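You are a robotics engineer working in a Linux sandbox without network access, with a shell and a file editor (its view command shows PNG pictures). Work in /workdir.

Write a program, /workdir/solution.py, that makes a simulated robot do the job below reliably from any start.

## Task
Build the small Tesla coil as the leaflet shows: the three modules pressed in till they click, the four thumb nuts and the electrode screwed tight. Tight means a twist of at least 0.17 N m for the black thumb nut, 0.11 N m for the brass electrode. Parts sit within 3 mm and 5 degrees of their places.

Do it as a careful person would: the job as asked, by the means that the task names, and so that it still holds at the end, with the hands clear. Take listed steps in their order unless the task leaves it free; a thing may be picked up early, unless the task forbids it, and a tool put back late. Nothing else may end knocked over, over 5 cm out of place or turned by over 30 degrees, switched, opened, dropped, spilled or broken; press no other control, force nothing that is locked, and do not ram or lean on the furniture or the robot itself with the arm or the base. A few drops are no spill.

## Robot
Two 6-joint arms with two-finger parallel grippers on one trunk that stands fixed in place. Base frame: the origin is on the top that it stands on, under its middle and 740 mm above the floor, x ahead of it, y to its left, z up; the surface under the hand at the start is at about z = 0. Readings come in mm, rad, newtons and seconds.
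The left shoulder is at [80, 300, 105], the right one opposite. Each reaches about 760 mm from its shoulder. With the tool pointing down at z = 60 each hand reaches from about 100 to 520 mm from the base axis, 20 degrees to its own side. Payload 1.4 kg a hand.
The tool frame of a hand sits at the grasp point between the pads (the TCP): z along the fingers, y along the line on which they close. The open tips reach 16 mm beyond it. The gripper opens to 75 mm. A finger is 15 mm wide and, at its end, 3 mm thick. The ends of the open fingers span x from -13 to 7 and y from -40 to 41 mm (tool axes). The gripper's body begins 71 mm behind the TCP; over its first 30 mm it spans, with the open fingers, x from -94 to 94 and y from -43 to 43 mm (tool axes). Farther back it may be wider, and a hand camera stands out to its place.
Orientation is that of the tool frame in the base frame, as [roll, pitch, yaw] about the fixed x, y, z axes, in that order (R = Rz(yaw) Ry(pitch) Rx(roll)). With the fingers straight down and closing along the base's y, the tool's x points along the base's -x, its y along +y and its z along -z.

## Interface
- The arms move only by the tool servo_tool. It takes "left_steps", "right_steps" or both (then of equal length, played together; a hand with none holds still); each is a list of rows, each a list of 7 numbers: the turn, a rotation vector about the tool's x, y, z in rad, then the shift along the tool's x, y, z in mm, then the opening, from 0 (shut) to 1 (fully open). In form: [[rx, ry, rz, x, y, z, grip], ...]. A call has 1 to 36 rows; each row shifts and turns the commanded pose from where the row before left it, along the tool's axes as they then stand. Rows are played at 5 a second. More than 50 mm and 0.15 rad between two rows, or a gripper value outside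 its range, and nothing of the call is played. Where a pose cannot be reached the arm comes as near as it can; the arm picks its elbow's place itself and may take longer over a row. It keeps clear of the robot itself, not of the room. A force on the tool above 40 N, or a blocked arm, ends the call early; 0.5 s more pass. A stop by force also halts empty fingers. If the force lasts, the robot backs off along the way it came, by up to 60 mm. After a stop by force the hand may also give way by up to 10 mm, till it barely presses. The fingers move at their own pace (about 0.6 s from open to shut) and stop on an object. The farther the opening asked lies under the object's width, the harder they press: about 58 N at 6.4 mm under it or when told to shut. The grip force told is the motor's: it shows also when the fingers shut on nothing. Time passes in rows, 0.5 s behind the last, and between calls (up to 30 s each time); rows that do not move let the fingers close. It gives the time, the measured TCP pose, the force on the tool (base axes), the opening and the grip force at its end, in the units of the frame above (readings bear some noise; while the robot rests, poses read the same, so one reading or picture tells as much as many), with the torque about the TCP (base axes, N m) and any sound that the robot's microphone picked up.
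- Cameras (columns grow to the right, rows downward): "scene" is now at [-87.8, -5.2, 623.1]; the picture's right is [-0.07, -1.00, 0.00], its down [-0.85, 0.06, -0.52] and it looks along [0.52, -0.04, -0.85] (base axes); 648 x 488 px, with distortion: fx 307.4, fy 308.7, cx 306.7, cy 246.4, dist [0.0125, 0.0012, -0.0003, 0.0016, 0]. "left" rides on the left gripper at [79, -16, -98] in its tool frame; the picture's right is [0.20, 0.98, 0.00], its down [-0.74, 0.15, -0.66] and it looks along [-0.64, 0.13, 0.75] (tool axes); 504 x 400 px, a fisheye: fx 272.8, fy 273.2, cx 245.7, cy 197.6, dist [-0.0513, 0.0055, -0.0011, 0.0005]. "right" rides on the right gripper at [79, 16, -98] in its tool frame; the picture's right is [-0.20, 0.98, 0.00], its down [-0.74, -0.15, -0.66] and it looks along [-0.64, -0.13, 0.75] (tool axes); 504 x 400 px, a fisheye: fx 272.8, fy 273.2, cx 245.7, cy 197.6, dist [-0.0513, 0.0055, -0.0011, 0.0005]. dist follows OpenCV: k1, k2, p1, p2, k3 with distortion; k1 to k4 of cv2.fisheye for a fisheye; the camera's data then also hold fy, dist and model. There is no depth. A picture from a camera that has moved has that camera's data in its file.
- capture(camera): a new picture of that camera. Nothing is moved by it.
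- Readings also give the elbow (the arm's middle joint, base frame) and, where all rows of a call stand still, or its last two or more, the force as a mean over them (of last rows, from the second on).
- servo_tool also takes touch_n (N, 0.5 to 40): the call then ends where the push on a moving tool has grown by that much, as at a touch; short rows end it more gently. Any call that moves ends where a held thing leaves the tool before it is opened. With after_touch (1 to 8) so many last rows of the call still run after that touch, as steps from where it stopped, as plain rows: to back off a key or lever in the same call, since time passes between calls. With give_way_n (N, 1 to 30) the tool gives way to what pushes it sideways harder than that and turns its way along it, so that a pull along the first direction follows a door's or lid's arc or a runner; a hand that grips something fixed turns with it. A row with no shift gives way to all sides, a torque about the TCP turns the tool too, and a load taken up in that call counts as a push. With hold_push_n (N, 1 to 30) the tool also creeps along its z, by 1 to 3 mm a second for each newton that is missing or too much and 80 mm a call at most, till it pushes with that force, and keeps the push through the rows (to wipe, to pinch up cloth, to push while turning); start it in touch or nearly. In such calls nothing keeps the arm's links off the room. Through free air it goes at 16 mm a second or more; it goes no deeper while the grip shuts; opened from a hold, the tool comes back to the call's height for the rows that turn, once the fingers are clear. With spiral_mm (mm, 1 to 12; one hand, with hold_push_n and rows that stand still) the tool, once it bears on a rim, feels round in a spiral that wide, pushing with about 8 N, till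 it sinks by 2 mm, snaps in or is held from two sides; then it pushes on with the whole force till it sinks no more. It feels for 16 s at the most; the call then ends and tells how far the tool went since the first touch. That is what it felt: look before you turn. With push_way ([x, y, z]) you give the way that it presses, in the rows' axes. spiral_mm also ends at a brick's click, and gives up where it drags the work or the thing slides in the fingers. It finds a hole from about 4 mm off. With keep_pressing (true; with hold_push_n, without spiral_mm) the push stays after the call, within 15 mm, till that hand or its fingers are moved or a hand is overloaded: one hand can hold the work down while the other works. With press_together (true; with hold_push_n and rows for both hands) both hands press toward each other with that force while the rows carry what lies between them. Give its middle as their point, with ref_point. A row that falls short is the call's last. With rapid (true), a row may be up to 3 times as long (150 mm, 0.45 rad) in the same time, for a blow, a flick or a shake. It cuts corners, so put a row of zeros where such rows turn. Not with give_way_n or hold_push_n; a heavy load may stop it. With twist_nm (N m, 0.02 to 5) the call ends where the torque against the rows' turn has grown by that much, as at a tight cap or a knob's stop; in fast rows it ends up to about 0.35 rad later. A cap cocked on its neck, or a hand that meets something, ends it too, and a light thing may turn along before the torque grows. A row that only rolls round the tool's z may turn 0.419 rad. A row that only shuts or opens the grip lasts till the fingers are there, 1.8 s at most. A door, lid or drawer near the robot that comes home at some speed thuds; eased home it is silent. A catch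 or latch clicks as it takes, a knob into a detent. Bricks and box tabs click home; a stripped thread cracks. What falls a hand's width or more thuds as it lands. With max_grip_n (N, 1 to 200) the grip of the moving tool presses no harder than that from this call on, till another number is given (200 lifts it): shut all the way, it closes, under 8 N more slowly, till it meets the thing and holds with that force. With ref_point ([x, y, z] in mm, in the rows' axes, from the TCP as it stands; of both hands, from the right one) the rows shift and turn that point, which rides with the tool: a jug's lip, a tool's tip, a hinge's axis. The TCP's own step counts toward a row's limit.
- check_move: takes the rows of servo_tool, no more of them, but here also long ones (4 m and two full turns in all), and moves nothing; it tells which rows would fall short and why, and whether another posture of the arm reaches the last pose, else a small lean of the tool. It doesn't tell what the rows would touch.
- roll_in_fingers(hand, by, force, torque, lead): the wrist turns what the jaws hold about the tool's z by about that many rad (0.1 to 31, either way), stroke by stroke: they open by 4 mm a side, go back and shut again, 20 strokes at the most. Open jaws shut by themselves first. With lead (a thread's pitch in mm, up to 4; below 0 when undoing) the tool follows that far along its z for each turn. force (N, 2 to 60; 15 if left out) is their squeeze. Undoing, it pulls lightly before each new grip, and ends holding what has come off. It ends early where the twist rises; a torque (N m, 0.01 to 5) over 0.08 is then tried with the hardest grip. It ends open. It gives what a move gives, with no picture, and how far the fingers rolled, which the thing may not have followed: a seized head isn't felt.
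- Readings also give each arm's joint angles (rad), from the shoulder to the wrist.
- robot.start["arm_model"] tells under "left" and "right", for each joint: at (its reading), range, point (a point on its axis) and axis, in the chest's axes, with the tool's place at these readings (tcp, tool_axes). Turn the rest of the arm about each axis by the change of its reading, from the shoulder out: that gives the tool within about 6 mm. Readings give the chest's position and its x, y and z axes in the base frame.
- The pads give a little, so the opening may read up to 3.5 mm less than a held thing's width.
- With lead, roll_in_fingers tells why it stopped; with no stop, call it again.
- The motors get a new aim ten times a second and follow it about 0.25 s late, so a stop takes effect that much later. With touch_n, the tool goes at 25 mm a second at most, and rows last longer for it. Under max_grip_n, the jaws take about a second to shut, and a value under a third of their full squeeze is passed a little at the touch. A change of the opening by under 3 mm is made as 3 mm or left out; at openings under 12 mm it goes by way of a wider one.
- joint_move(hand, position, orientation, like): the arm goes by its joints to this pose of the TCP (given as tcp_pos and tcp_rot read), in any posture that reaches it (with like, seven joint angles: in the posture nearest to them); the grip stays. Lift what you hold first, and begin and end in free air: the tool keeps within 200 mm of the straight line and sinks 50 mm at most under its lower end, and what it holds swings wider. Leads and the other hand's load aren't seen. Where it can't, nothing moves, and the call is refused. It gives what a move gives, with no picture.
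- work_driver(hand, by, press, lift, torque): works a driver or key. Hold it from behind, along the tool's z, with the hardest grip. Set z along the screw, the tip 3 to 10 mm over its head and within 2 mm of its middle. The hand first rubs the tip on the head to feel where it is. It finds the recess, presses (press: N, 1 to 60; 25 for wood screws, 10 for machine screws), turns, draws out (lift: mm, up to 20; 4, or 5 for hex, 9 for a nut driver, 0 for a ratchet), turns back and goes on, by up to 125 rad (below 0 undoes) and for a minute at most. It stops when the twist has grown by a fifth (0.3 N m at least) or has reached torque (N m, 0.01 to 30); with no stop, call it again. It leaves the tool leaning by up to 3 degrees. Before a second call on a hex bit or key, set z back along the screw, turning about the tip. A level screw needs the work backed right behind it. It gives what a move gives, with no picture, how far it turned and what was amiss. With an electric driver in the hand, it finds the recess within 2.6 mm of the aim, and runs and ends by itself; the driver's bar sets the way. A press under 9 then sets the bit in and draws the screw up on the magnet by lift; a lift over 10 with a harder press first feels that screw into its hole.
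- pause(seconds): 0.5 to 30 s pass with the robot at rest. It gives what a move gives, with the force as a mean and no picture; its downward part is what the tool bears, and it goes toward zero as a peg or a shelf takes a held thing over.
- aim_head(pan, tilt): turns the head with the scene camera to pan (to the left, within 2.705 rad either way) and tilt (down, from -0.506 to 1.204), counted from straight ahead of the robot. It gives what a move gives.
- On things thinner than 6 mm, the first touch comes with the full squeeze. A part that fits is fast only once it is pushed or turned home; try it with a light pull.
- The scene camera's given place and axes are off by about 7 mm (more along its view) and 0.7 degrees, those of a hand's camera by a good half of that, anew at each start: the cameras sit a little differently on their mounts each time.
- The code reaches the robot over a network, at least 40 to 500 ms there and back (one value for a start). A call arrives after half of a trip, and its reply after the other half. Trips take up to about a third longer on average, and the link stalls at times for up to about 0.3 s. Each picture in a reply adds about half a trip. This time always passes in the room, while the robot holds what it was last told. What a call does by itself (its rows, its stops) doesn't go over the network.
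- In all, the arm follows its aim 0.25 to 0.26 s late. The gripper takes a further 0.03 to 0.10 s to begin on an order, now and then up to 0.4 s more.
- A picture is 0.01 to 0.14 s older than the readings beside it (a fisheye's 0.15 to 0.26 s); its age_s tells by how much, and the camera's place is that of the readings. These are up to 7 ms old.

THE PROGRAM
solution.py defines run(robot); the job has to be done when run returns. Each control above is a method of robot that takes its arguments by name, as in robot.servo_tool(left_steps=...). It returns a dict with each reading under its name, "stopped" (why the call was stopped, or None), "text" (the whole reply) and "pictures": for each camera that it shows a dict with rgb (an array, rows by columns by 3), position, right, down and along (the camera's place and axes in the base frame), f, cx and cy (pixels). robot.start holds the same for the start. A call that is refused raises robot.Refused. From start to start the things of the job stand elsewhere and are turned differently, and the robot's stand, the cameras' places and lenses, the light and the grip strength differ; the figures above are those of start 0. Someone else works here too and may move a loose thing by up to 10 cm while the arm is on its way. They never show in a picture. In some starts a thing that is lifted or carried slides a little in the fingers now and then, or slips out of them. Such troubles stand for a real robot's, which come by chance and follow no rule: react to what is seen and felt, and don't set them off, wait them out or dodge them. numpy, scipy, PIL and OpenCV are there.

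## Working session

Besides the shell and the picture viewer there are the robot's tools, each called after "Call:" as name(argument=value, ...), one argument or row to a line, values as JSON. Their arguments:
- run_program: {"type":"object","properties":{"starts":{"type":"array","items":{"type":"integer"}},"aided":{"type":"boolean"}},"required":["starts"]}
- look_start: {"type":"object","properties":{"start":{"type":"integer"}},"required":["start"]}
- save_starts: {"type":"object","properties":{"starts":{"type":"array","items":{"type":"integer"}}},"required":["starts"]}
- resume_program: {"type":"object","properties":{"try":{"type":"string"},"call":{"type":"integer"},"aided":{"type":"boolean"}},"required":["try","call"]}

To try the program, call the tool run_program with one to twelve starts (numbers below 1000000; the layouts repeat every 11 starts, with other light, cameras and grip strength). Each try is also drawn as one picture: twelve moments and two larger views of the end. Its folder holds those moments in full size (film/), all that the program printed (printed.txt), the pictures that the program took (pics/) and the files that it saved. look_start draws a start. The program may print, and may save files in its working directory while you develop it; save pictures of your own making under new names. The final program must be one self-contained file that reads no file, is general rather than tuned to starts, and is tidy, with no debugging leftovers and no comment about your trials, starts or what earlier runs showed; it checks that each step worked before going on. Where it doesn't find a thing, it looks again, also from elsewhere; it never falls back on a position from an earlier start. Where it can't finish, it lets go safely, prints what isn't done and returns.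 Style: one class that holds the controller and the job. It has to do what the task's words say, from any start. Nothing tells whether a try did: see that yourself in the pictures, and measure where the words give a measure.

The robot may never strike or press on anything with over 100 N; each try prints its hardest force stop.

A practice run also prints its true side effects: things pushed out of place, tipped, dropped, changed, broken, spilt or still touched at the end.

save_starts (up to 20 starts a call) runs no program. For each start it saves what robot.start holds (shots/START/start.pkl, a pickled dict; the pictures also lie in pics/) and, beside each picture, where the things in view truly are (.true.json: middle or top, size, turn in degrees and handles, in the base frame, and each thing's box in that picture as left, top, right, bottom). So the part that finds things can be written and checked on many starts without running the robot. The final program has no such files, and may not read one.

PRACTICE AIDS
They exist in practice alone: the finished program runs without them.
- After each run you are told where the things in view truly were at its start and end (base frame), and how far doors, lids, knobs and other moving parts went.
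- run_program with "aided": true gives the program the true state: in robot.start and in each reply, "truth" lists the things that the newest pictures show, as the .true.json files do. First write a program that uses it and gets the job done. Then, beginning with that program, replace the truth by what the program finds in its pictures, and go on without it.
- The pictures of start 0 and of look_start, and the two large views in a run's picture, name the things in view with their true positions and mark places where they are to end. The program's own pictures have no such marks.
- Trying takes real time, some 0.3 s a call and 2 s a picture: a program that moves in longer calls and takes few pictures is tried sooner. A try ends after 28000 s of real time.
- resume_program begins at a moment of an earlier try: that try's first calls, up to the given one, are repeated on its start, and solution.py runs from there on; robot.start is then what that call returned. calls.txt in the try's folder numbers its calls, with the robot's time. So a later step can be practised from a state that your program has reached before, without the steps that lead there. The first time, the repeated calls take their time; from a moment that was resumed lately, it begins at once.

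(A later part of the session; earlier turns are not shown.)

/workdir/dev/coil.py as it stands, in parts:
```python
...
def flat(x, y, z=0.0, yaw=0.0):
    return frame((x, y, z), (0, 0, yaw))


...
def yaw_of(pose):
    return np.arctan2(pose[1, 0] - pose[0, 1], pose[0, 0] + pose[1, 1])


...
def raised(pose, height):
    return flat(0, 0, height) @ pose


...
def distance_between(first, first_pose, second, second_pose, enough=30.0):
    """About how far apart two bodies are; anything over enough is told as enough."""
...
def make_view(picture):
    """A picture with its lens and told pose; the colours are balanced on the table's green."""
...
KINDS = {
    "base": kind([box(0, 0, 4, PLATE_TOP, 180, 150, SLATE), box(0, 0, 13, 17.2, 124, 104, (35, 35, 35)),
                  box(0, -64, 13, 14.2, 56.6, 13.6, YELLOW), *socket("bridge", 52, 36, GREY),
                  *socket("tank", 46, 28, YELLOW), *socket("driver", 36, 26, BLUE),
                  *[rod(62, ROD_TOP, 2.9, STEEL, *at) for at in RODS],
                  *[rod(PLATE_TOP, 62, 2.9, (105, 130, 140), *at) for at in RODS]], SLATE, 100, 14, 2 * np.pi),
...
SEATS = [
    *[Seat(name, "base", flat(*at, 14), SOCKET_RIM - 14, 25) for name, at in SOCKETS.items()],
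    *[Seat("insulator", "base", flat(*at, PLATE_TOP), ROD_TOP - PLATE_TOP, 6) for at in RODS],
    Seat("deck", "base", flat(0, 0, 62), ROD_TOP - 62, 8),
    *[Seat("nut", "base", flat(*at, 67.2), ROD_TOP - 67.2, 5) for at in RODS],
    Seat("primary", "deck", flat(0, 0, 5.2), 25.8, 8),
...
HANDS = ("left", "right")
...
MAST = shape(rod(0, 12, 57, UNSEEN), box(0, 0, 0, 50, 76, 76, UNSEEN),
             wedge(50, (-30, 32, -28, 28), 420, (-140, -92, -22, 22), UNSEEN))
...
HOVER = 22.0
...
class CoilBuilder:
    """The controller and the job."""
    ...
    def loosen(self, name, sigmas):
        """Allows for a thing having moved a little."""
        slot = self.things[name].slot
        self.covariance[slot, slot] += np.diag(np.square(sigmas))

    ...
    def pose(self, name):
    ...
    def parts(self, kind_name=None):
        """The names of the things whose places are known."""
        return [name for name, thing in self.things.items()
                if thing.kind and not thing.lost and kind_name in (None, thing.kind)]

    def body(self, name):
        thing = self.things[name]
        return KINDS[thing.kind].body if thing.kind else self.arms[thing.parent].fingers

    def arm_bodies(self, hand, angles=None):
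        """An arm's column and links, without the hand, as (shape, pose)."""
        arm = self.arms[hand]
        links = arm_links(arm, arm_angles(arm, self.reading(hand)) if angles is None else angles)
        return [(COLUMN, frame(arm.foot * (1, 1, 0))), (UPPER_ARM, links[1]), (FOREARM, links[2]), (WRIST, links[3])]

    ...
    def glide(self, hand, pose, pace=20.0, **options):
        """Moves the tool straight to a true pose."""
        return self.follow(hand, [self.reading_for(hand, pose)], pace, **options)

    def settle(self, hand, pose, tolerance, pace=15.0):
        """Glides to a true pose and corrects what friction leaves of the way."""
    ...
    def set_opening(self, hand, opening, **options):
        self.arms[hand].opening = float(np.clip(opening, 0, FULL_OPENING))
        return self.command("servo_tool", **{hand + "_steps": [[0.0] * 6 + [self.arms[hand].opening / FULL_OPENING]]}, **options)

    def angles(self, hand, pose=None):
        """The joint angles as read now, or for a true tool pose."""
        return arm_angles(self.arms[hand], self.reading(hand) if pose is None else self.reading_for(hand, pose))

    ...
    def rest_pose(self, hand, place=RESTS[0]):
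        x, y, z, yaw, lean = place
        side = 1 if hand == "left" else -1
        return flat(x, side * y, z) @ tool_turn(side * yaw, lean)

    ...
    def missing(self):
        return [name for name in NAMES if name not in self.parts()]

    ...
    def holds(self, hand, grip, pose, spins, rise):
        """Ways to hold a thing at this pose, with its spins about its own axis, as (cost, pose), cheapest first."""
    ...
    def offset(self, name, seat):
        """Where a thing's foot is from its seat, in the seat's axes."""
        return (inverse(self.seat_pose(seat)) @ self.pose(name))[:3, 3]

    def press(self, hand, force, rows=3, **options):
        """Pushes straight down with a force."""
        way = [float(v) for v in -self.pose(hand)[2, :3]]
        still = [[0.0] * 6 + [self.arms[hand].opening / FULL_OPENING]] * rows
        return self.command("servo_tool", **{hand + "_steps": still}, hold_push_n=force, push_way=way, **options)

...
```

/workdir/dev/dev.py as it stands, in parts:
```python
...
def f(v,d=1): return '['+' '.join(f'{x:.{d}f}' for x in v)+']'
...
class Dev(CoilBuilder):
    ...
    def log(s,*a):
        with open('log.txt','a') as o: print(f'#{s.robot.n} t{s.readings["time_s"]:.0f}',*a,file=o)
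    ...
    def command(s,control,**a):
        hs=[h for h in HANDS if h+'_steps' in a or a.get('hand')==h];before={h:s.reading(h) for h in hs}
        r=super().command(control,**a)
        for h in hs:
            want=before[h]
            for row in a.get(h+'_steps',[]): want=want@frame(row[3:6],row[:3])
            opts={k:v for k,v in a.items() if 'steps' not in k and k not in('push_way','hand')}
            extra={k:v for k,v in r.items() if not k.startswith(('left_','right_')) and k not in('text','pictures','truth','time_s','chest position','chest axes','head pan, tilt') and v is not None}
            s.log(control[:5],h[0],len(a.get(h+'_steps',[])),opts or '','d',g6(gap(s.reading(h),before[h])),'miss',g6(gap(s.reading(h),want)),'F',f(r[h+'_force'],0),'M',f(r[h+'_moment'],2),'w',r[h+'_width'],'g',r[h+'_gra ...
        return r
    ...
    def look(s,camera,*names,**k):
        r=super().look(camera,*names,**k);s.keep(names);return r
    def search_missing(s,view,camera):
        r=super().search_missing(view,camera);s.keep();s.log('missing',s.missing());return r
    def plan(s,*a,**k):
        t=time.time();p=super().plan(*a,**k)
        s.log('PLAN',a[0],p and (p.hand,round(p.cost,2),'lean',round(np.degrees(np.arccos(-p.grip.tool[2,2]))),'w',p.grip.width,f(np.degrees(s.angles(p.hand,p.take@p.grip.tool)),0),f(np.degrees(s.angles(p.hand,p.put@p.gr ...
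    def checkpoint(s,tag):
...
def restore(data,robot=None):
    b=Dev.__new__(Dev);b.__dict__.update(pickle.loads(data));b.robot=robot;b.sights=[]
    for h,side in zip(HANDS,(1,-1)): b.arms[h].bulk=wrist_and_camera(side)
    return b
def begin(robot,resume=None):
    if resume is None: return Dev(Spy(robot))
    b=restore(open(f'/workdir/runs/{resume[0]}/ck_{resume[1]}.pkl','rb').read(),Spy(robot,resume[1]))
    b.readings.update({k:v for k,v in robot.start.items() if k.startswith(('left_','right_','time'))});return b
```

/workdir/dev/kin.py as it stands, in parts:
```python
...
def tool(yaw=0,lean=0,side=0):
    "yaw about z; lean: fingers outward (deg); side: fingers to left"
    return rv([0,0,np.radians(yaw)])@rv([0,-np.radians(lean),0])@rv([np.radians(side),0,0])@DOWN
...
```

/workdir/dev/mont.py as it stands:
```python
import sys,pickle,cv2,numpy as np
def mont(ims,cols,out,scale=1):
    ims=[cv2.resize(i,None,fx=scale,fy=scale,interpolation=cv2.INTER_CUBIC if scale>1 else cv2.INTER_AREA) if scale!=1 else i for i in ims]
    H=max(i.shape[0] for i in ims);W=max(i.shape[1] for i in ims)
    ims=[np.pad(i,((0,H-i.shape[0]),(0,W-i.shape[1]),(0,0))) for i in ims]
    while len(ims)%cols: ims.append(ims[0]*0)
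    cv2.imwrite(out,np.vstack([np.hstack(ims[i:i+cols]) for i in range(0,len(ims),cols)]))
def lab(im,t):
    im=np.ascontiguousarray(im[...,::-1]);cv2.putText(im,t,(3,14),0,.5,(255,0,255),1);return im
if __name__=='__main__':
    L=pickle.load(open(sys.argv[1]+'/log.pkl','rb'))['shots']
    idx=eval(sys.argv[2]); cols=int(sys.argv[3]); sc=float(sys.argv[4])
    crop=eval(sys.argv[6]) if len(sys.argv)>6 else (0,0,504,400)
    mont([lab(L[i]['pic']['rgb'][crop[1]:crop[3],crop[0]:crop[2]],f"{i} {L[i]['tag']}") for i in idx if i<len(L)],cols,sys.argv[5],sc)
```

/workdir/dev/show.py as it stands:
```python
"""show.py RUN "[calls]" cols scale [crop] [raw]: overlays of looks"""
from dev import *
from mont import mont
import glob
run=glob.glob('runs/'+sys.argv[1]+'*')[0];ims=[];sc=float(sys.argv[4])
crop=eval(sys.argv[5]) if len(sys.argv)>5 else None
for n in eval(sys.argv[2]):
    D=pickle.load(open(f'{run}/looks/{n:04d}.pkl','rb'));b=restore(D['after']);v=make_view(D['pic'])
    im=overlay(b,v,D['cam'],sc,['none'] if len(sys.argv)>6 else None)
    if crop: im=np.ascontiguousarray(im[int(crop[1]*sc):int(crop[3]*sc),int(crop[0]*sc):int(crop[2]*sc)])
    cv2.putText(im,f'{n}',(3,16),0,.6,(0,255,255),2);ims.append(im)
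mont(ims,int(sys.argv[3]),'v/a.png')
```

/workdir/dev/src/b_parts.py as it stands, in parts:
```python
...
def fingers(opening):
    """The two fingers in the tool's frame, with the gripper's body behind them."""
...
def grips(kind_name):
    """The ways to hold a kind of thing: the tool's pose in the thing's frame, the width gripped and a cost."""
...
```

```bash
cd /workdir; head -60 runs/006_start0/log.txt | cut -c1-420
```

```text
#1 t4 servo l 16  d [-119.7 1.4 286.9][0.1 -77.1 -0.0] miss [-1.1 -1.0 -1.2][-0.2 0.1 -0.1] F [0 1 2] M [-0.01 0.05 -0.04] w 74.9 g 0.1 {"left joints allow a turn about the tool's z of": [2.094, -2.094], "right joints allow a turn about the tool's z of": [2.094, -2.094]}
#1 t4 servo r 16  d [-120.9 -2.2 288.6][-0.7 -76.8 -0.4] miss [-2.3 0.2 -0.3][-0.1 0.3 -0.4] F [-0 1 -2] M [-0.01 -0.01 -0.02] w 74.9 g 0.0 {"left joints allow a turn about the tool's z of": [2.094, -2.094], "right joints allow a turn about the tool's z of": [2.094, -2.094]}
#2 t4 LOOK scene bas m0.55 n257 s0.8 [-1.6 -0.3 2.9][0.1 0.1 0.1] | dec m0.66 n184 s0.6 [0.8 -0.4 -1.3][0.1 0.0 -0.0] | rac m0.36 n77 s0.1 [-0.7 0.1 0.2][0.0 -0.0 0.1] | tor m0.53 n208 s0.1 [0.1 -0.0 0.0] | sec m0.65 n104 s0.4 [0.4 0.0 -0.2] | pri m0.55 n139 s0.1 [0.2 -0.1 -0.0] | tan m0.40 n61 s1.0 [-0.6 0.6 0.0] | dri m0.66 n39 s0.2 [-0.1 -0.3 0.0] | bri m0.40 n20 s0.1 [0.3 0.0 -0.0] | ele m0.47 n47 s0.1 [-0.4 0.3 
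#2 t4 missing []
#2 t4 ===== surveyed
#2 t4 PLAN driver ('left', np.float64(1.07), 'lean', 0, 'w', 20, '[-24 22 86 72 -0 76]', '[-65 18 88 73 0 10]') 0.2s
#3 t19 servo l 25  d [118.6 -100.4 -352.8][66.2 55.5 -82.0] miss [1.3 2.5 2.0][0.1 -0.4 0.5] F [-0 -0 2] M [0.01 -0.04 0.04] w 42.1 g 0.1 {"left joints allow a turn about the tool's z of": [0.698, -3.491]}
#4 t19 LOOK left lef m0.70 n146 s1.5 [-1.6 2.7 -0.4][0.1 0.4 0.0] | dri m0.59 n98 s1.8 [-1.6 -16.3 -4.2][-4.0 0.8 5.1] | rac m0.36 n140 s1.6 [-5.6 -4.2 0.3][-0.0 0.2 3.8] | ins4 m0.91 n70 s1.2 [-0.5 0.1 1.2] | ins3 m0.57 n125 s0.6 [-0.2 0.0 0.2] | bas m0.60 n119 s1.6 [-1.7 1.1 1.2] | ins2 m0.60 n128 s0.8 [-0.3 0.0 0.3] | ins1 m0.51 n47 s0.9 [-0.2 0.0 0.3]
#5 t21 servo l 3  d [-2.3 -12.6 -21.0][-3.2 1.4 3.9] miss [0.2 1.3 -0.0][0.4 0.2 -0.7] F [-0 0 2] M [0.04 0.01 -0.03] w 42.1 g 0.1 {"left joints allow a turn about the tool's z of": [0.698, -3.491]}
#6 t21 LOOK left lef m0.68 n146 s0.4 [0.0 0.0 -0.0][0.0 0.1 -0.0] | dri m0.61 n129 s1.8 [-0.9 -0.0 -0.4][0.0 -0.1 0.1] | rac m0.40 n100 s0.6 [-0.0 -0.2 -0.0][-0.0 0.0 -0.0] | ins4 m0.69 n24 s2.0 [0.4 -0.2 -0.1] | ins3 m0.64 n71 s1.9 [0.3 -0.2 -0.5] | bas m0.58 n146 s0.6 [0.3 0.1 0.4] | ins2 m0.40 n73 s0.3 [0.0 -0.0 -0.0]
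#7 t23 servo l 2  d [-2.7 -1.3 -19.1][-0.4 -0.1 0.8] miss [-1.7 0.5 -0.2][-0.0 0.0 0.1] F [1 0 2] M [0.04 0.02 -0.06] w 42.1 g 0.0 {"left joints allow a turn about the tool's z of": [0.698, -3.491]}
#8 t24 servo l 1  d [0.9 0.0 -0.2][0.0 0.1 0.1] miss [-0.8 0.5 -0.5][-0.0 0.2 0.2] F [-3 2 -1] M [0.04 0.02 0.00] w 42.1 g 0.0 {"left joints allow a turn about the tool's z of": [0.698, -3.491]}
#9 t24 LOOK left lef m0.54 n148 s0.3 [0.0 0.0 0.0][-0.0 0.0 -0.0] | dri m0.50 n103 s0.9 [0.1 -0.4 -0.0][-0.0 0.0 -0.1] | rac m0.41 n104 s0.3 [0.1 0.1 0.1][0.0 -0.0 -0.0] | ins4 m0.65 n25 s1.7 [0.4 -0.0 -0.0] | ins3 m0.55 n84 s0.4 [-0.0 -0.0 -0.0] | ins2!NO m0.14 n40 s0.3 [-0.0 0.1 0.0] | bas m0.60 n111 s0.5 [-0.1 0.0 0.2]
#10 t26 servo l 1  d [2.8 -1.5 0.3][-0.0 -0.3 -0.1] miss [1.9 -0.6 -0.2][-0.1 -0.2 0.1] F [-4 2 -1] M [-0.01 -0.03 0.00] w 42.1 g 0.0 {"left joints allow a turn about the tool's z of": [0.698, -3.491]}
#11 t27 servo l 1  d [-1.4 0.7 -0.8][0.1 0.2 -0.0] miss [0.5 0.1 -1.0][0.1 -0.0 0.1] F [-0 1 -1] M [-0.01 0.01 0.00] w 42.1 g 0.1 {"left joints allow a turn about the tool's z of": [0.698, -3.491]}
#12 t28 servo l 1  d [0.0 0.1 0.0][-0.2 0.1 0.1] miss [0.0 0.1 0.0][-0.2 0.1 0.1] F [1 -1 0] M [0.03 -0.02 0.03] w 19.1 g 57.9 {"left joints allow a turn about the tool's z of": [0.698, -3.491]}
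#13 t30 servo l 2  d [1.1 -0.8 32.5][0.1 0.1 -0.3] miss [1.0 -1.1 -1.7][0.1 0.1 -0.3] F [-0 1 -2] M [0.03 -0.02 0.01] w 19.1 g 58.0 {"left joints allow a turn about the tool's z of": [0.698, -3.491]}
#14 t34 servo l 15  d [-212.8 -164.5 22.4][1.8 3.1 25.4] miss [-0.8 -0.3 2.7][-0.1 -0.1 -0.3] F [2 -3 1] M [-0.01 0.04 -0.03] w 18.7 g 58.0 {"left joints allow a turn about the tool's z of": [2.094, -2.269]}
#15 t34 LOOK left dri m0.36 n62 s0.3 [-0.1 -0.1 0.1][0.0 -0.0 0.0] | bas m0.62 n914 s3.9 [4.8 0.1 0.2][0.2 0.7 -0.3] | dec m0.68 n66 s1.1 [1.0 -0.4 0.1][-0.0 -0.0 -0.1] | tan m0.35 n15 s0.8 [-0.4 0.6 0.0]
#16 t36 servo l 2  d [5.9 1.1 -14.5][0.5 0.6 0.6] miss [-0.2 0.7 1.8][0.1 -0.1 0.5] F [-1 1 1] M [0.06 0.02 0.05] w 18.7 g 57.9 {"left joints allow a turn about the tool's z of": [2.094, -2.269]}
#17 t36 LOOK left dri m0.43 n62 s0.4 [-0.0 -0.1 0.2][-0.1 -0.1 -0.0] | bas m0.63 n1003 s3.6 [0.9 0.7 -0.5][-0.0 0.1 0.2] | dec m0.65 n42 s0.5 [0.1 0.2 -0.1][0.0 0.0 0.0]
#18 t38 servo l 1  d [0.1 -0.9 -5.7][-0.1 -0.1 -0.1] miss [-1.1 -0.7 0.7][-0.1 -0.3 0.2] F [0 -0 2] M [0.06 -0.01 0.03] w 18.7 g 57.8 {"left joints allow a turn about the tool's z of": [1.92, -2.269]}
#19 t39 servo l 1  d [1.5 0.5 -2.1][0.2 0.3 -0.3] miss [0.4 -0.2 -1.5][0.1 0.0 -0.1] F [-1 0 2] M [0.02 -0.02 0.02] w 18.7 g 57.8 {"left joints allow a turn about the tool's z of": [1.92, -2.269]}
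#20 t40 servo l 1  d [-0.5 0.0 0.2][-0.0 -0.0 -0.1] miss [-0.0 -0.2 -1.3][0.1 0.0 -0.2] F [1 -2 0] M [0.02 -0.01 0.04] w 18.7 g 57.5 {"left joints allow a turn about the tool's z of": [1.92, -2.269]}
#21 t40 LOOK left dri m0.42 n60 s0.3 [-0.0 -0.0 0.1][-0.1 -0.0 0.0] | bas m0.62 n1019 s1.1 [-0.2 -0.1 0.2][0.0 0.1 -0.0] | dec m0.66 n25 s0.2 [0.1 -0.0 0.0][-0.0 0.0 -0.0]
#22 t42 servo l 1  d [0.5 -0.1 1.0][-0.1 0.3 0.5] miss [0.6 -0.2 -0.4][-0.2 0.3 0.2] F [-1 3 -1] M [0.05 -0.06 -0.01] w 18.7 g 57.6 {"left joints allow a turn about the tool's z of": [1.92, -2.269]}
#23 t43 servo l 1  d [-1.0 -0.4 0.5][0.1 -0.1 -0.3] miss [-0.4 -0.6 0.1][-0.1 0.2 -0.1] F [0 -0 -1] M [-0.02 -0.01 0.03] w 18.7 g 57.6 {"left joints allow a turn about the tool's z of": [1.92, -2.269]}
#24 t44 servo l 1  d [0.4 0.2 0.1][-0.0 -0.1 0.1] miss [0.0 -0.4 0.2][-0.1 0.1 -0.0] F [2 -2 0] M [-0.02 0.01 0.02] w 18.7 g 58.1 {"left joints allow a turn about the tool's z of": [1.92, -2.269]}
#25 t48 servo l 3 {'hold_push_n': 25, 'spiral_mm': 3} d [-1.2 0.0 -15.0][-0.1 -0.2 -0.2] miss [-1.2 0.0 -15.0][-0.1 -0.2 -0.2] F [2 -3 7] M [0.07 -0.02 -0.02] w 18.7 g 57.6 {'stopped': 'stopped in row 3 (left hand): it sank and bears again, or is held from two sides; the commanded pose is now the measured one', "left joints allow a turn about the tool's z of": [1.92, -2.269], 'the left tool went since the first touch
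#26 t49 servo l 1  d [-1.3 1.6 -2.1][0.2 0.1 -0.1] miss [-1.3 1.6 -2.1][0.2 0.1 -0.1] F [-0 2 0] M [-0.02 0.02 0.03] w 33.9 g 0.2 {"left joints allow a turn about the tool's z of": [1.92, -2.269]}
#27 t51 servo l 2  d [1.3 0.5 32.0][0.1 0.0 0.2] miss [1.0 0.4 -2.1][0.1 0.0 0.2] F [-1 1 -1] M [-0.01 0.01 0.03] w 33.9 g 0.0 {"left joints allow a turn about the tool's z of": [1.92, -2.269]}
#28 t51 LOOK left lef m0.51 n104 s0.3 [-0.0 0.0 0.1][-0.0 -0.0 0.0] | dri m0.63 n70 s4.2 [2.1 -0.9 2.9][0.0 0.1 0.3] | bas m0.63 n902 s2.1 [-0.5 1.0 0.1][0.1 0.1 0.0] | dec m0.68 n64 s0.4 [0.2 0.1 -0.0] | tan m0.36 n15 s0.6 [-0.2 0.1 0.0]
#28 t51 driver offset [-0.2 -0.4 3.5]
#28 t51 ===== driver
#28 t51 PLAN tank ('left', np.float64(2.17), 'lean', 10, 'w', 22, '[-32 -7 117 68 14 80]', '[-56 20 84 66 7 12]') 0.3s
#29 t57 servo l 18  d [64.3 161.9 2.0][-14.1 -3.4 -41.9] miss [0.7 -0.2 2.2][-0.1 0.0 0.1] F [-1 -0 1] M [0.06 -0.03 0.03] w 44.1 g 0.1 {"left joints allow a turn about the tool's z of": [0.524, -3.665]}
#30 t57 LOOK left lef m0.69 n124 s0.5 [0.0 -0.0 0.0][-0.0 0.0 -0.0] | tan m0.51 n109 s1.2 [-1.5 0.2 -1.1][0.2 0.2 -0.1] | rac m0.43 n33 s0.6 [-0.1 -0.5 -0.2][-0.0 -0.0 -0.0] | bas m0.48 n208 s1.4 [0.0 -0.1 -1.5] | ins1 m0.90 n25 s0.8 [0.2 -0.1 -0.1]
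#31 t59 servo l 2  d [-3.0 -0.7 -20.9][0.2 0.3 -0.5] miss [-0.1 0.1 0.1][-0.1 0.0 -0.2] F [-0 1 0] M [0.03 -0.03 -0.01] w 44.1 g 0.1 {"left joints allow a turn about the tool's z of": [0.524, -3.665]}
#32 t59 LOOK left lef m0.61 n125 s0.4 [0.0 0.0 0.0][-0.0 0.0 -0.0] | tan m0.47 n104 s0.9 [-0.3 -0.2 0.2][0.0 -0.1 -0.0] | rac m0.51 n69 s1.6 [0.2 -0.6 0.1][-0.0 -0.1 -0.1] | ins1 m0.89 n51 s0.9 [0.1 -0.2 -0.1] | bas m0.53 n165 s0.2 [-0.0 0.0 -0.0]
#33 t61 servo l 2  d [-2.9 -2.8 -22.2][0.0 -0.1 -0.1] miss [-2.3 -2.0 0.9][-0.1 -0.1 -0.2] F [1 0 1] M [0.02 0.01 -0.02] w 44.1 g 0.1 {"left joints allow a turn about the tool's z of": [0.524, -3.665]}
#34 t62 servo l 1  d [2.9 2.1 -2.8][0.3 0.3 0.3] miss [0.6 0.0 -1.9][0.2 0.2 0.1] F [-3 1 -1] M [0.03 0.03 -0.01] w 44.1 g 0.1 {"left joints allow a turn about the tool's z of": [0.524, -3.665]}
#35 t62 LOOK left lef m0.57 n136 s0.4 [0.0 -0.0 0.0][-0.0 0.0 -0.0] | tan m0.36 n113 s3.1 [1.6 -0.4 -0.4][-0.0 0.1 -1.1] | rac m0.58 n54 s3.0 [-0.1 1.1 -0.1][0.0 0.0 0.1] | ins1 m0.72 n104 s1.1 [-0.2 0.2 0.1] | bas m0.54 n131 s1.2 [0.2 0.1 -0.4]
#36 t64 servo l 1  d [2.2 -0.6 2.0][-0.1 -0.4 -1.1] miss [1.1 -0.7 0.4][0.0 -0.0 0.3] F [-1 -0 -1] M [-0.02 -0.03 0.04] w 44.1 g 0.1 {"left joints allow a turn about the tool's z of": [0.524, -3.84]}
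#37 t65 servo l 1  d [-0.9 1.4 0.1][-0.0 -0.1 -0.3] miss [0.2 0.7 0.5][-0.0 -0.1 -0.1] F [2 -2 -0] M [0.00 -0.01 0.02] w 44.1 g 0.1 {"left joints allow a turn about the tool's z of": [0.524, -3.84]}
#38 t66 servo l 1  d [-1.1 0.5 -0.2][-0.1 0.0 0.0] miss [-1.1 0.5 -0.2][-0.1 0.0 0.0] F [-1 0 0] M [0.00 0.02 -0.02] w 21.1 g 58.1 {"left joints allow a turn about the tool's z of": [0.524, -3.84]}
#39 t68 servo l 2  d [-0.7 0.7 38.0][0.1 0.1 -0.0] miss [-1.0 0.4 -1.2][0.2 0.1 -0.0] F [1 -0 -2] M [0.01 -0.04 0.02] w 21.1 g 58.4 {"left joints allow a turn about the tool's z of": [0.524, -3.84]}
#40 t73 servo l 18  d [-1.1 -183.5 14.3][2.5 4.0 43.6] miss [0.3 -0.4 1.0][-0.1 0.2 -0.1] F [-1 1 3] M [0.00 0.04 0.03] w 21.1 g 57.8 {"left joints allow a turn about the tool's z of": [1.92, -2.269]}
#41 t73 LOOK left tan m0.37 n75 s0.6 [-0.3 -0.0 -0.1][-0.2 -0.0 0.1] | bas m0.62 n811 s2.4 [1.3 -0.6 -1.0][0.0 -0.2 0.1] | dec m0.67 n152 s1.3 [0.6 0.2 0.3][-0.1 -0.1 0.2] | sec m0.61 n26 s0.6 [0.6 -0.1 0.1] | dri m0.64 n73 s0.6 [0.2 -0.2 -0.3] | tor m0.42 n64 s0.9 [0.9 0.2 -0.0]
#42 t75 servo l 2  d [0.4 -0.2 -15.8][-0.0 -0.2 0.0] miss [-0.5 0.1 -0.2][-0.3 0.1 -0.1] F [-1 0 1] M [0.01 0.06 0.01] w 21.1 g 57.7 {"left joints allow a turn about the tool's z of": [1.92, -2.269]}
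#43 t75 LOOK left tan m0.35 n84 s0.3 [-0.1 -0.0 0.0][-0.1 0.0 0.0] | bas m0.62 n893 s0.7 [-0.0 0.0 -0.1][0.0 0.0 0.0] | dec m0.65 n157 s0.6 [0.1 0.2 0.2][-0.0 -0.0 -0.0] | dri m0.64 n67 s0.4 [-0.0 -0.0 0.1]
#44 t77 servo l 1  d [0.9 -0.3 -3.2][0.4 -0.3 -0.0] miss [0.5 -0.1 0.7][-0.0 -0.2 -0.1] F [0 1 1] M [0.01 0.00 -0.01] w 21.1 g 58.3 {"left joints allow a turn about the tool's z of": [1.92, -2.269]}
#45 t78 servo l 1  d [0.0 0.3 -0.4][0.3 0.1 0.3] miss [0.5 0.2 0.3][0.2 -0.1 0.2] F [-2 4 -2] M [-0.03 0.02 0.01] w 21.1 g 58.1 {"left joints allow a turn about the tool's z of": [1.92, -2.269]}
#46 t79 servo l 1  d [0.0 0.0 0.0][0.0 0.0 0.0] miss [0.5 0.2 0.3][0.2 -0.1 0.2] F [0 1 1] M [-0.02 0.00 -0.02] w 21.1 g 58.0 {"left joints allow a turn about the tool's z of": [1.92, -2.269]}
#47 t80 servo l 1  d [-0.2 1.0 -2.0][-0.1 0.2 -0.3] miss [0.3 1.2 -1.7][0.2 0.1 -0.1] F [3 -3 0] M [0.05 0.05 0.04] w 21.1 g 57.7 {"left joints allow a turn about the tool's z of": [1.92, -2.269]}
#48 t81 servo l 1  d [-0.6 -1.4 0.9][-0.1 -0.2 -0.1] miss [-0.2 -0.2 -0.8][0.1 -0.1 -0.2] F [0 -0 -3] M [-0.05 -0.01 0.00] w 21.1 g 58.1 {"left joints allow a turn about the tool's z of": [1.92, -2.269]}
#49 t81 LOOK left tan m0.40 n76 s0.3 [-0.0 -0.0 0.0][-0.1 0.1 -0.0] | bas m0.63 n890 s4.6 [-0.9 -0.9 0.5][-0.0 0.0 -0.1] | dec m0.64 n153 s2.4 [-0.7 -0.3 0.4][-0.0 0.0 -0.1] | dri m0.63 n77 s1.0 [-0.1 0.0 0.3]
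#50 t83 servo l 1  d [-0.1 -0.7 0.7][-0.1 -0.0 -0.1] miss [0.6 -0.0 -0.5][-0.1 -0.1 -0.2] F [0 1 -1] M [-0.02 -0.03 -0.01] w 21.1 g 58.0 {"left joints allow a turn about the tool's z of": [1.92, -2.269]}
#51 t84 servo l 1  d [0.0 0.4 2.4][0.1 0.3 0.4] miss [0.6 0.4 1.9][0.0 0.2 0.1] F [-0 2 -1] M [-0.01 -0.02 -0.01] w 21.1 g 58.2 {"left joints allow a turn about the tool's z of": [1.92, -2.269]}
#52 t85 servo l 1  d [-1.2 -0.9 -0.5][-0.0 -0.1 -0.1] miss [-0.6 -0.6 1.4][0.0 0.0 -0.0] F [2 -1 1] M [0.03 0.07 -0.05] w 21.1 g 57.8 {"left joints allow a turn about the tool's z of": [1.92, -2.269]}
#53 t86 servo l 1  d [-0.3 0.3 -1.7][0.1 0.0 -0.0] miss [-0.9 -0.3 -0.3][0.1 0.1 -0.0] F [1 -0 2] M [0.03 0.01 -0.02] w 21.1 g 58.1 {"left joints allow a turn about the tool's z of": [1.92, -2.269]}
```

```bash
cd /workdir; grep hold_push runs/006_start0/log.txt | sed 's/.*stopped/stopped/' | cut -c1-900; tail -3 runs/006_start0/log.txt | cut -c1-200; sed -i "s/if not k.startswith(('left_','right_')) and/if not k.startswith(('left_','right_')) and 'joints allow' not in k and/; s/'d',g6(gap(s.reading(h),before\[h\])),'miss',g6(gap(s.reading(h),want)),/'d',g6(gap(s.reading(h),before[h])),'miss',f(gap(s.reading(h),want)[:3]),/; s/round(p.cost,2)/f'{p.cost:.1f}'/" dev/dev.py; python3 dev/show.py 006 "[9,15,21,28,35,49]" 3 2 "(100,40,430,340)"
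```

```text
stopped in row 3 (left hand)': 'it sank and bears again, or is held from two sides; the commanded pose is now the measured one'}
stopped in row 3 (left hand)': 'it sank and bears again, or is held from two sides; the commanded pose is now the measured one'}
#58 t95 PLAN bridge None 0.1s
#58 t95 PLAN bridge None 0.2s
#58 t95 PLAN bridge None 0.2s
```

View /workdir/v/a.png

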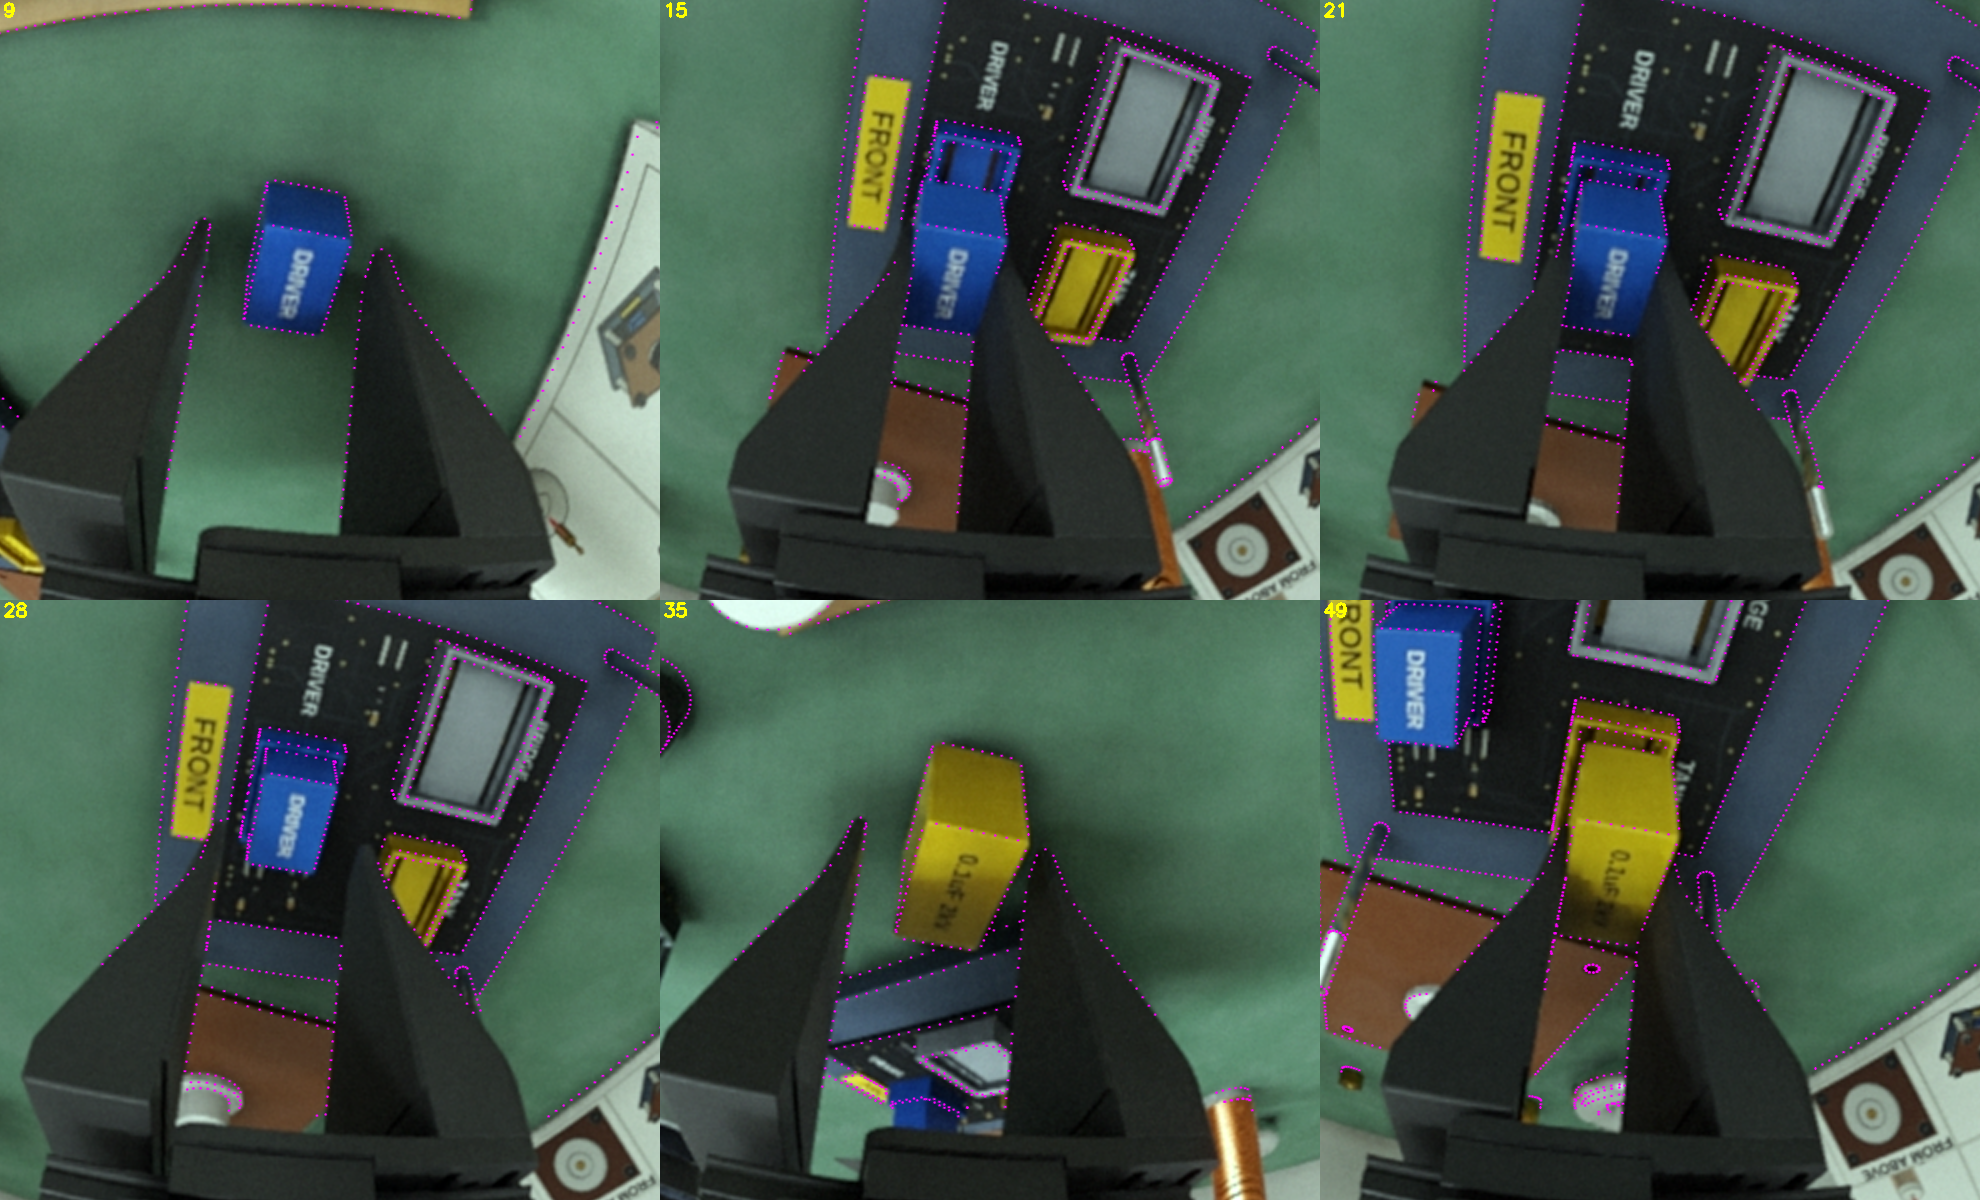

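```bash
cd /workdir; cat > solution.py <<'E'
import sys; sys.path.insert(0,'/workdir/dev')
from dev import *
def run(robot):
    b=begin(robot,('006_start0',28));h='left'
    b.set_opening(h,0)
    top=b.pose('driver')@flat(0,0,26+16+3)
    R=b.pose(h).copy();R[:3,3]=top[:3,3]
    b.settle(h,R,1.0)
    for F in (5,12,20,30):
        r=b.press(h,F,12);print(F,f(b.pose(h)[:3,3]),r['text'][-420:] if F==30 else [l for l in r['text'].split('\n') if not l.startswith(('left_','right_','chest','head'))])
    b.glide(h,raised(b.pose(h),25));b.set_opening(h,50);b.loosen('driver',(.3,.3,3,0,0,0));b.look(h,'driver');print(b.offset('driver',SEATS[0]))
E
```

```text
(no output)
```

Call:
resume_program(
  try="006_start0",
  call=28,
)

```text
start 0: the program ran to its end; ended at 71 s after 10 calls; force stops 0; side effects: none; picture: runs/007_start0/film.png
truly, at the start (base frame, mm): coil base middle [231.0, 28.0, 41.0], turned -75.0 degrees; white insulator middle [261.0, 266.0, 34.0], turned -89.0 degrees; white insulator middle [311.0, 266.0, 34.0], turned -89.0 degrees; white insulator middle [361.0, 267.0, 34.0], turned -89.0 degrees; white insulator middle [411.0, 267.0, 34.0], turned -89.0 degrees; brown deck plate middle [246.0, -190.0, 16.0], turned -87.0 degrees; red primary coil middle [283.0, -387.0, 17.0], turned -95.0 degrees; slim secondary coil middle [378.0, -109.0, 72.0], turned -95.0 degrees; brass collar middle [198.0, -369.0, 6.0], turned -61.0 degrees; small toroid middle [401.0, -234.0, 14.0], turned -86.0 degrees; finned bridge module middle [134.0, 184.0, 17.0], turned -102.0 degrees; yellow tank capacitor middle [258.0, 181.0, 17.0], turned -120.0 degrees; blue driver module middle [400.0, 182.0, 13.0], turned -101.0 degrees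; black thumb nut middle [410.0, 369.0, 7.0], turned -144.0 degrees; black thumb nut middle [190.0, 240.0, 7.0], turned 148.0 degrees; black thumb nut middle [289.0, 337.0, 7.0], turned -163.0 degrees
truly, at the end (base frame, mm): coil base middle [231.0, 28.0, 41.0], turned -75.0 degrees; white insulator middle [261.0, 266.0, 34.0], turned -89.0 degrees; white insulator middle [311.0, 266.0, 34.0], turned -89.0 degrees; white insulator middle [361.0, 267.0, 34.0], turned -89.0 degrees; brown deck plate middle [246.0, -190.0, 16.0], turned -87.0 degrees; red primary coil middle [283.0, -387.0, 17.0], turned -95.0 degrees; slim secondary coil middle [378.0, -109.0, 72.0], turned -95.0 degrees; brass collar middle [198.0, -369.0, 6.0], turned -61.0 degrees; small toroid middle [401.0, -234.0, 14.0], turned -86.0 degrees; finned bridge module middle [134.0, 184.0, 17.0], turned -102.0 degrees; yellow tank capacitor middle [258.0, 181.0, 17.0], turned -120.0 degrees; blue driver module middle [198.0, 19.0, 30.0], turned -74.0 degrees; black thumb nut middle [190.0, 240.0, 7.0], turned 148.0 degrees; black thumb nut middle [289.0, 337.0, 7.0], turned -163.0 degrees; brass electrode middle [344.0, -321.0, 22.0], turned -156.0 degrees; insulator rack middle [336.0, 266.0, 11.0], turned -89.0 degrees
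5 [196.1 25.4 59.2] ['time_s: 57.7', "left joints allow a turn about the tool's z of: [1.92, -2.269]"]
12 [195.7 25.3 58.7] ['time_s: 61.0', "left joints allow a turn about the tool's z of: [1.92, -2.269]"]
20 [195.4 25.4 57.8] ['time_s: 64.2', "left joints allow a turn about the tool's z of: [1.92, -2.269]"]
30 [194.3 27.6 53.0] right_mean force: [-0.19, -0.17, -0.08]
right_moment: [-0.01, 0.02, -0.01]
right_width: 74.9
right_grasp_force: 0.1
right_joint angles: [0.026, -0.691, 0.0, 1.531, 0.958, 1.599, 0.005]
right_elbow: [-88.0, -304.2, 308.2]
left joints allow a turn about the tool's z of: [1.92, -2.269]
chest position: [0.1, 0.1, 105.1]
chest axes: [[1.0, 0.0, 0.0002], [0.0, 1.0, 0.0], [-0.0002, 0.0, 1.0]]
head pan, tilt: [-0.072, 1.025]
[-0.3 -0.3  3.9]
```

```bash
cd /workdir; cat runs/007_start0/log.txt | cut -c1-330; cat runs/007_start0/calls.txt | tail -12 | cut -c1-200; grep -n "hold_push" runs/006_start0/calls.txt | cut -c1-300; grep hold_push runs/006_start0/log.txt | cut -c100-900
```

```text
#29 t52 servo l 1  d [-0.2 0.7 0.7][0.1 0.1 0.1] miss [-0.2 0.7 0.7] F [1 -0 -2] M [0.00 0.01 -0.01] w 0.0 g 44.1 
#30 t53 servo l 1  d [0.2 -2.9 -9.7][-0.1 -0.2 -0.1] miss [-0.5 -0.8 3.0] F [-1 2 1] M [0.05 0.03 -0.01] w 0.0 g 44.3 
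#31 t54 servo l 1  d [0.9 0.2 -3.3][0.0 0.0 0.0] miss [0.4 -0.6 -0.2] F [0 -1 0] M [0.00 0.02 0.03] w 0.0 g 44.5 
#32 t58 servo l 12 {'hold_push_n': 5} d [-0.3 -0.5 -3.1][-0.1 -0.0 0.0] miss [-0.3 -0.5 -3.1] F [0 -1 6] M [0.01 -0.04 -0.01] w 0.0 g 44.1 
#33 t61 servo l 12 {'hold_push_n': 12} d [-0.4 -0.1 -0.5][-0.1 -0.0 -0.1] miss [-0.4 -0.1 -0.5] F [0 -2 12] M [0.01 -0.08 -0.03] w 0.0 g 44.3 
#34 t64 servo l 12 {'hold_push_n': 20} d [-0.3 0.1 -0.9][0.1 0.2 -0.0] miss [-0.3 0.1 -0.9] F [0 -2 20] M [0.04 -0.12 -0.02] w 0.0 g 44.4 
#35 t68 servo l 12 {'hold_push_n': 30} d [-1.3 2.1 -4.9][0.5 0.2 0.1] miss [-1.3 2.1 -4.9] F [1 -4 30] M [0.10 -0.19 -0.07] w 0.0 g 44.4 
#36 t69 servo l 2  d [2.2 -1.9 13.0][-0.1 -0.0 0.1] miss [1.8 -2.0 -12.1] F [0 1 -2] M [0.00 -0.07 0.00] w 0.0 g 44.4 
#37 t70 servo l 1  d [0.1 -1.3 0.8][-0.1 -0.2 -0.1] miss [0.1 -1.3 0.8] F [-1 0 -0] M [0.03 -0.02 -0.03] w 50.3 g 0.1 
#38 t70 LOOK left lef m0.63 n130 s1.1 [-0.1 0.2 0.2][-0.0 0.0 -0.0] | dri m0.61 n73 s0.7 [-0.3 -0.1 0.5][0.1 -0.1 0.0] | bas m0.60 n1025 s1.5 [-0.3 -0.3 -0.2][0.0 0.1 -0.1] | dec m0.66 n102 s0.7 [0.2 0.1 0.2]
27 50.6 s servo_tool
28 50.9 s capture
29 52.4 s servo_tool
30 53.4 s servo_tool
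31 54.5 s servo_tool
32 57.7 s servo_tool
33 61.0 s servo_tool
34 64.2 s servo_tool
35 67.5 s servo_tool
36 68.7 s servo_tool
37 70.2 s servo_tool
38 70.5 s capture
 0.0 -15.0][-0.1 -0.2 -0.2] F [2 -3 7] M [0.07 -0.02 -0.02] w 18.7 g 57.6 {'stopped': 'stopped in row 3 (left hand): it sank and bears again, or is held from two sides; the commanded pose is now the measured one', "left joints allow a turn about the tool's z of": [1.92, -2.269], 'the left tool went since the first touch': [-0.1, 0.0, -6.6], 'heard': 'snap', 'stopped in row 3 (left hand)': 'it sank and bears again, or is held from two sides; the commanded pose is now the measured one'}
 -0.8 -13.0][0.1 -0.9 -0.2] F [2 -4 6] M [-0.03 0.06 -0.01] w 21.1 g 58.2 {'stopped': 'stopped in row 3 (left hand): it sank and bears again, or is held from two sides; the commanded pose is now the measured one', "left joints allow a turn about the tool's z of": [1.92, -2.269], 'the left tool went since the first touch': [-0.3, -0.1, -6.1], 'heard': 'snap', 'stopped in row 3 (left hand)': 'it sank and bears again, or is held from two sides; the commanded pose is now the measured one'}
```

```bash
cd /workdir
cat > dev/why.py <<'E'
from dev import *
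def why(b,n,pose=None,rise=None,hands=HANDS,top=8):
    spec=KINDS[b.things[n].kind];pose=b.pose(n) if pose is None else pose;rise=rise or spec.body.high[2]-spec.tips+HOVER;R=[]
    print(n,pose[:3,3],np.degrees(yaw_of(pose)))
    for h in hands:
      arm=b.arms[h]
      for g in grips(b.things[n].kind):
        for c,p in b.holds(h,g,pose,np.zeros(1) if spec.turn else np.arange(0,6.28,np.pi/12),rise):
            worst=(99,)
            for z in (0,rise/2,rise):
                a=b.angles(h,raised(p@g.tool,z));t=raised(p@g.tool,z);col,up,fo,wr=b.arm_bodies(h,a)
                mv={'fingers':(fingers(round(g.width+16)),t),'bulk':(arm.bulk,t)}
                ob={k:(b.body(k),b.pose(k)) for k in b.parts() if k!=n};ob.update(col=col,up=up,mast=(MAST,np.eye(4)))
                worst=min([worst]+[(round(distance_between(*m,*o),1),km,ko,round(z)) for km,m in mv.items() for ko,o in ob.items()])
            R.append((worst,h,round(np.degrees(np.arccos(-g.tool[2,2]))),g.width,f(np.degrees(a),0)))
    for r in sorted(R,reverse=True)[:top]: print('  ',*r)
def offline(s):
    D=pickle.load(open(f'runs/004_start{s}/log.pkl','rb'));L=D['shots'];b=CoilBuilder(SimpleNamespace(start=D['start']))
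    for q in (L[1],L[0],L[3],L[2]):
        b.readings.update(q['r']);b.search_missing(make_view(q['pic']),'scene')
        if not b.missing(): break
    for h in HANDS:
        p=b.rest_pose(h);b.readings[h+'_tcp_pos']=p[:3,3];b.readings[h+'_tcp_rot']=Rotation.from_matrix(p[:3,:3]).as_euler('xyz')
    return b
E
cat > /tmp/t.py <<'E'
import sys; sys.path.insert(0,'/workdir/dev')
from why import *
b=restore(open('runs/006_start0/ck_58.pkl','rb').read());why(b,'bridge',top=6)
b=offline(8);why(b,'bridge',top=4);print([f(b.pose(n)[:2,3],0) for n in b.parts('nut')])
b=offline(10);print([f(b.pose(n)[:2,3],0) for n in b.parts('nut')])
E
python3 /tmp/t.py
```

```text
bridge [-5.5 41.3 -0. ] 11.66996426858962
   (np.float64(-10.2), 'fingers', 'mast', 39) left 40 46 [-112 -23 126 41 -17 -33]
   (np.float64(-22.6), 'fingers', 'mast', 0) right 24 30 [84 25 80 83 -23 70]
   (np.float64(-23.2), 'fingers', 'mast', 39) left 20 46 [-104 -8 110 59 -5 -30]
   (np.float64(-23.3), 'bulk', 'mast', 0) right 0 46 [101 27 69 84 -0 -1]
   (np.float64(-23.7), 'fingers', 'mast', 20) right 0 30 [94 18 82 80 -0 82]
   (np.float64(-23.7), 'fingers', 'mast', 20) left 0 30 [-94 -3 106 76 4 -111]
bridge [38.7 -7.3 -0. ] -17.62155278722804
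   (np.float64(-13.3), 'fingers', 'mast', 0) right 40 30 [80 1 105 68 -40 -80]
   (np.float64(-13.4), 'fingers', 'mast', 0) right 30 30 [86 1 102 69 -29 -75]
   (np.float64(-13.4), 'fingers', 'mast', 0) left 30 30 [-86 15 86 91 28 114]
   (np.float64(-14.2), 'bulk', 'mast', 0) right 24 30 [73 3 107 70 -24 90]
['[108 145]', '[185 46]', '[303 188]', '[47 25]']
['[96 165]', '[149 238]', '[233 295]', '[28 275]']
```

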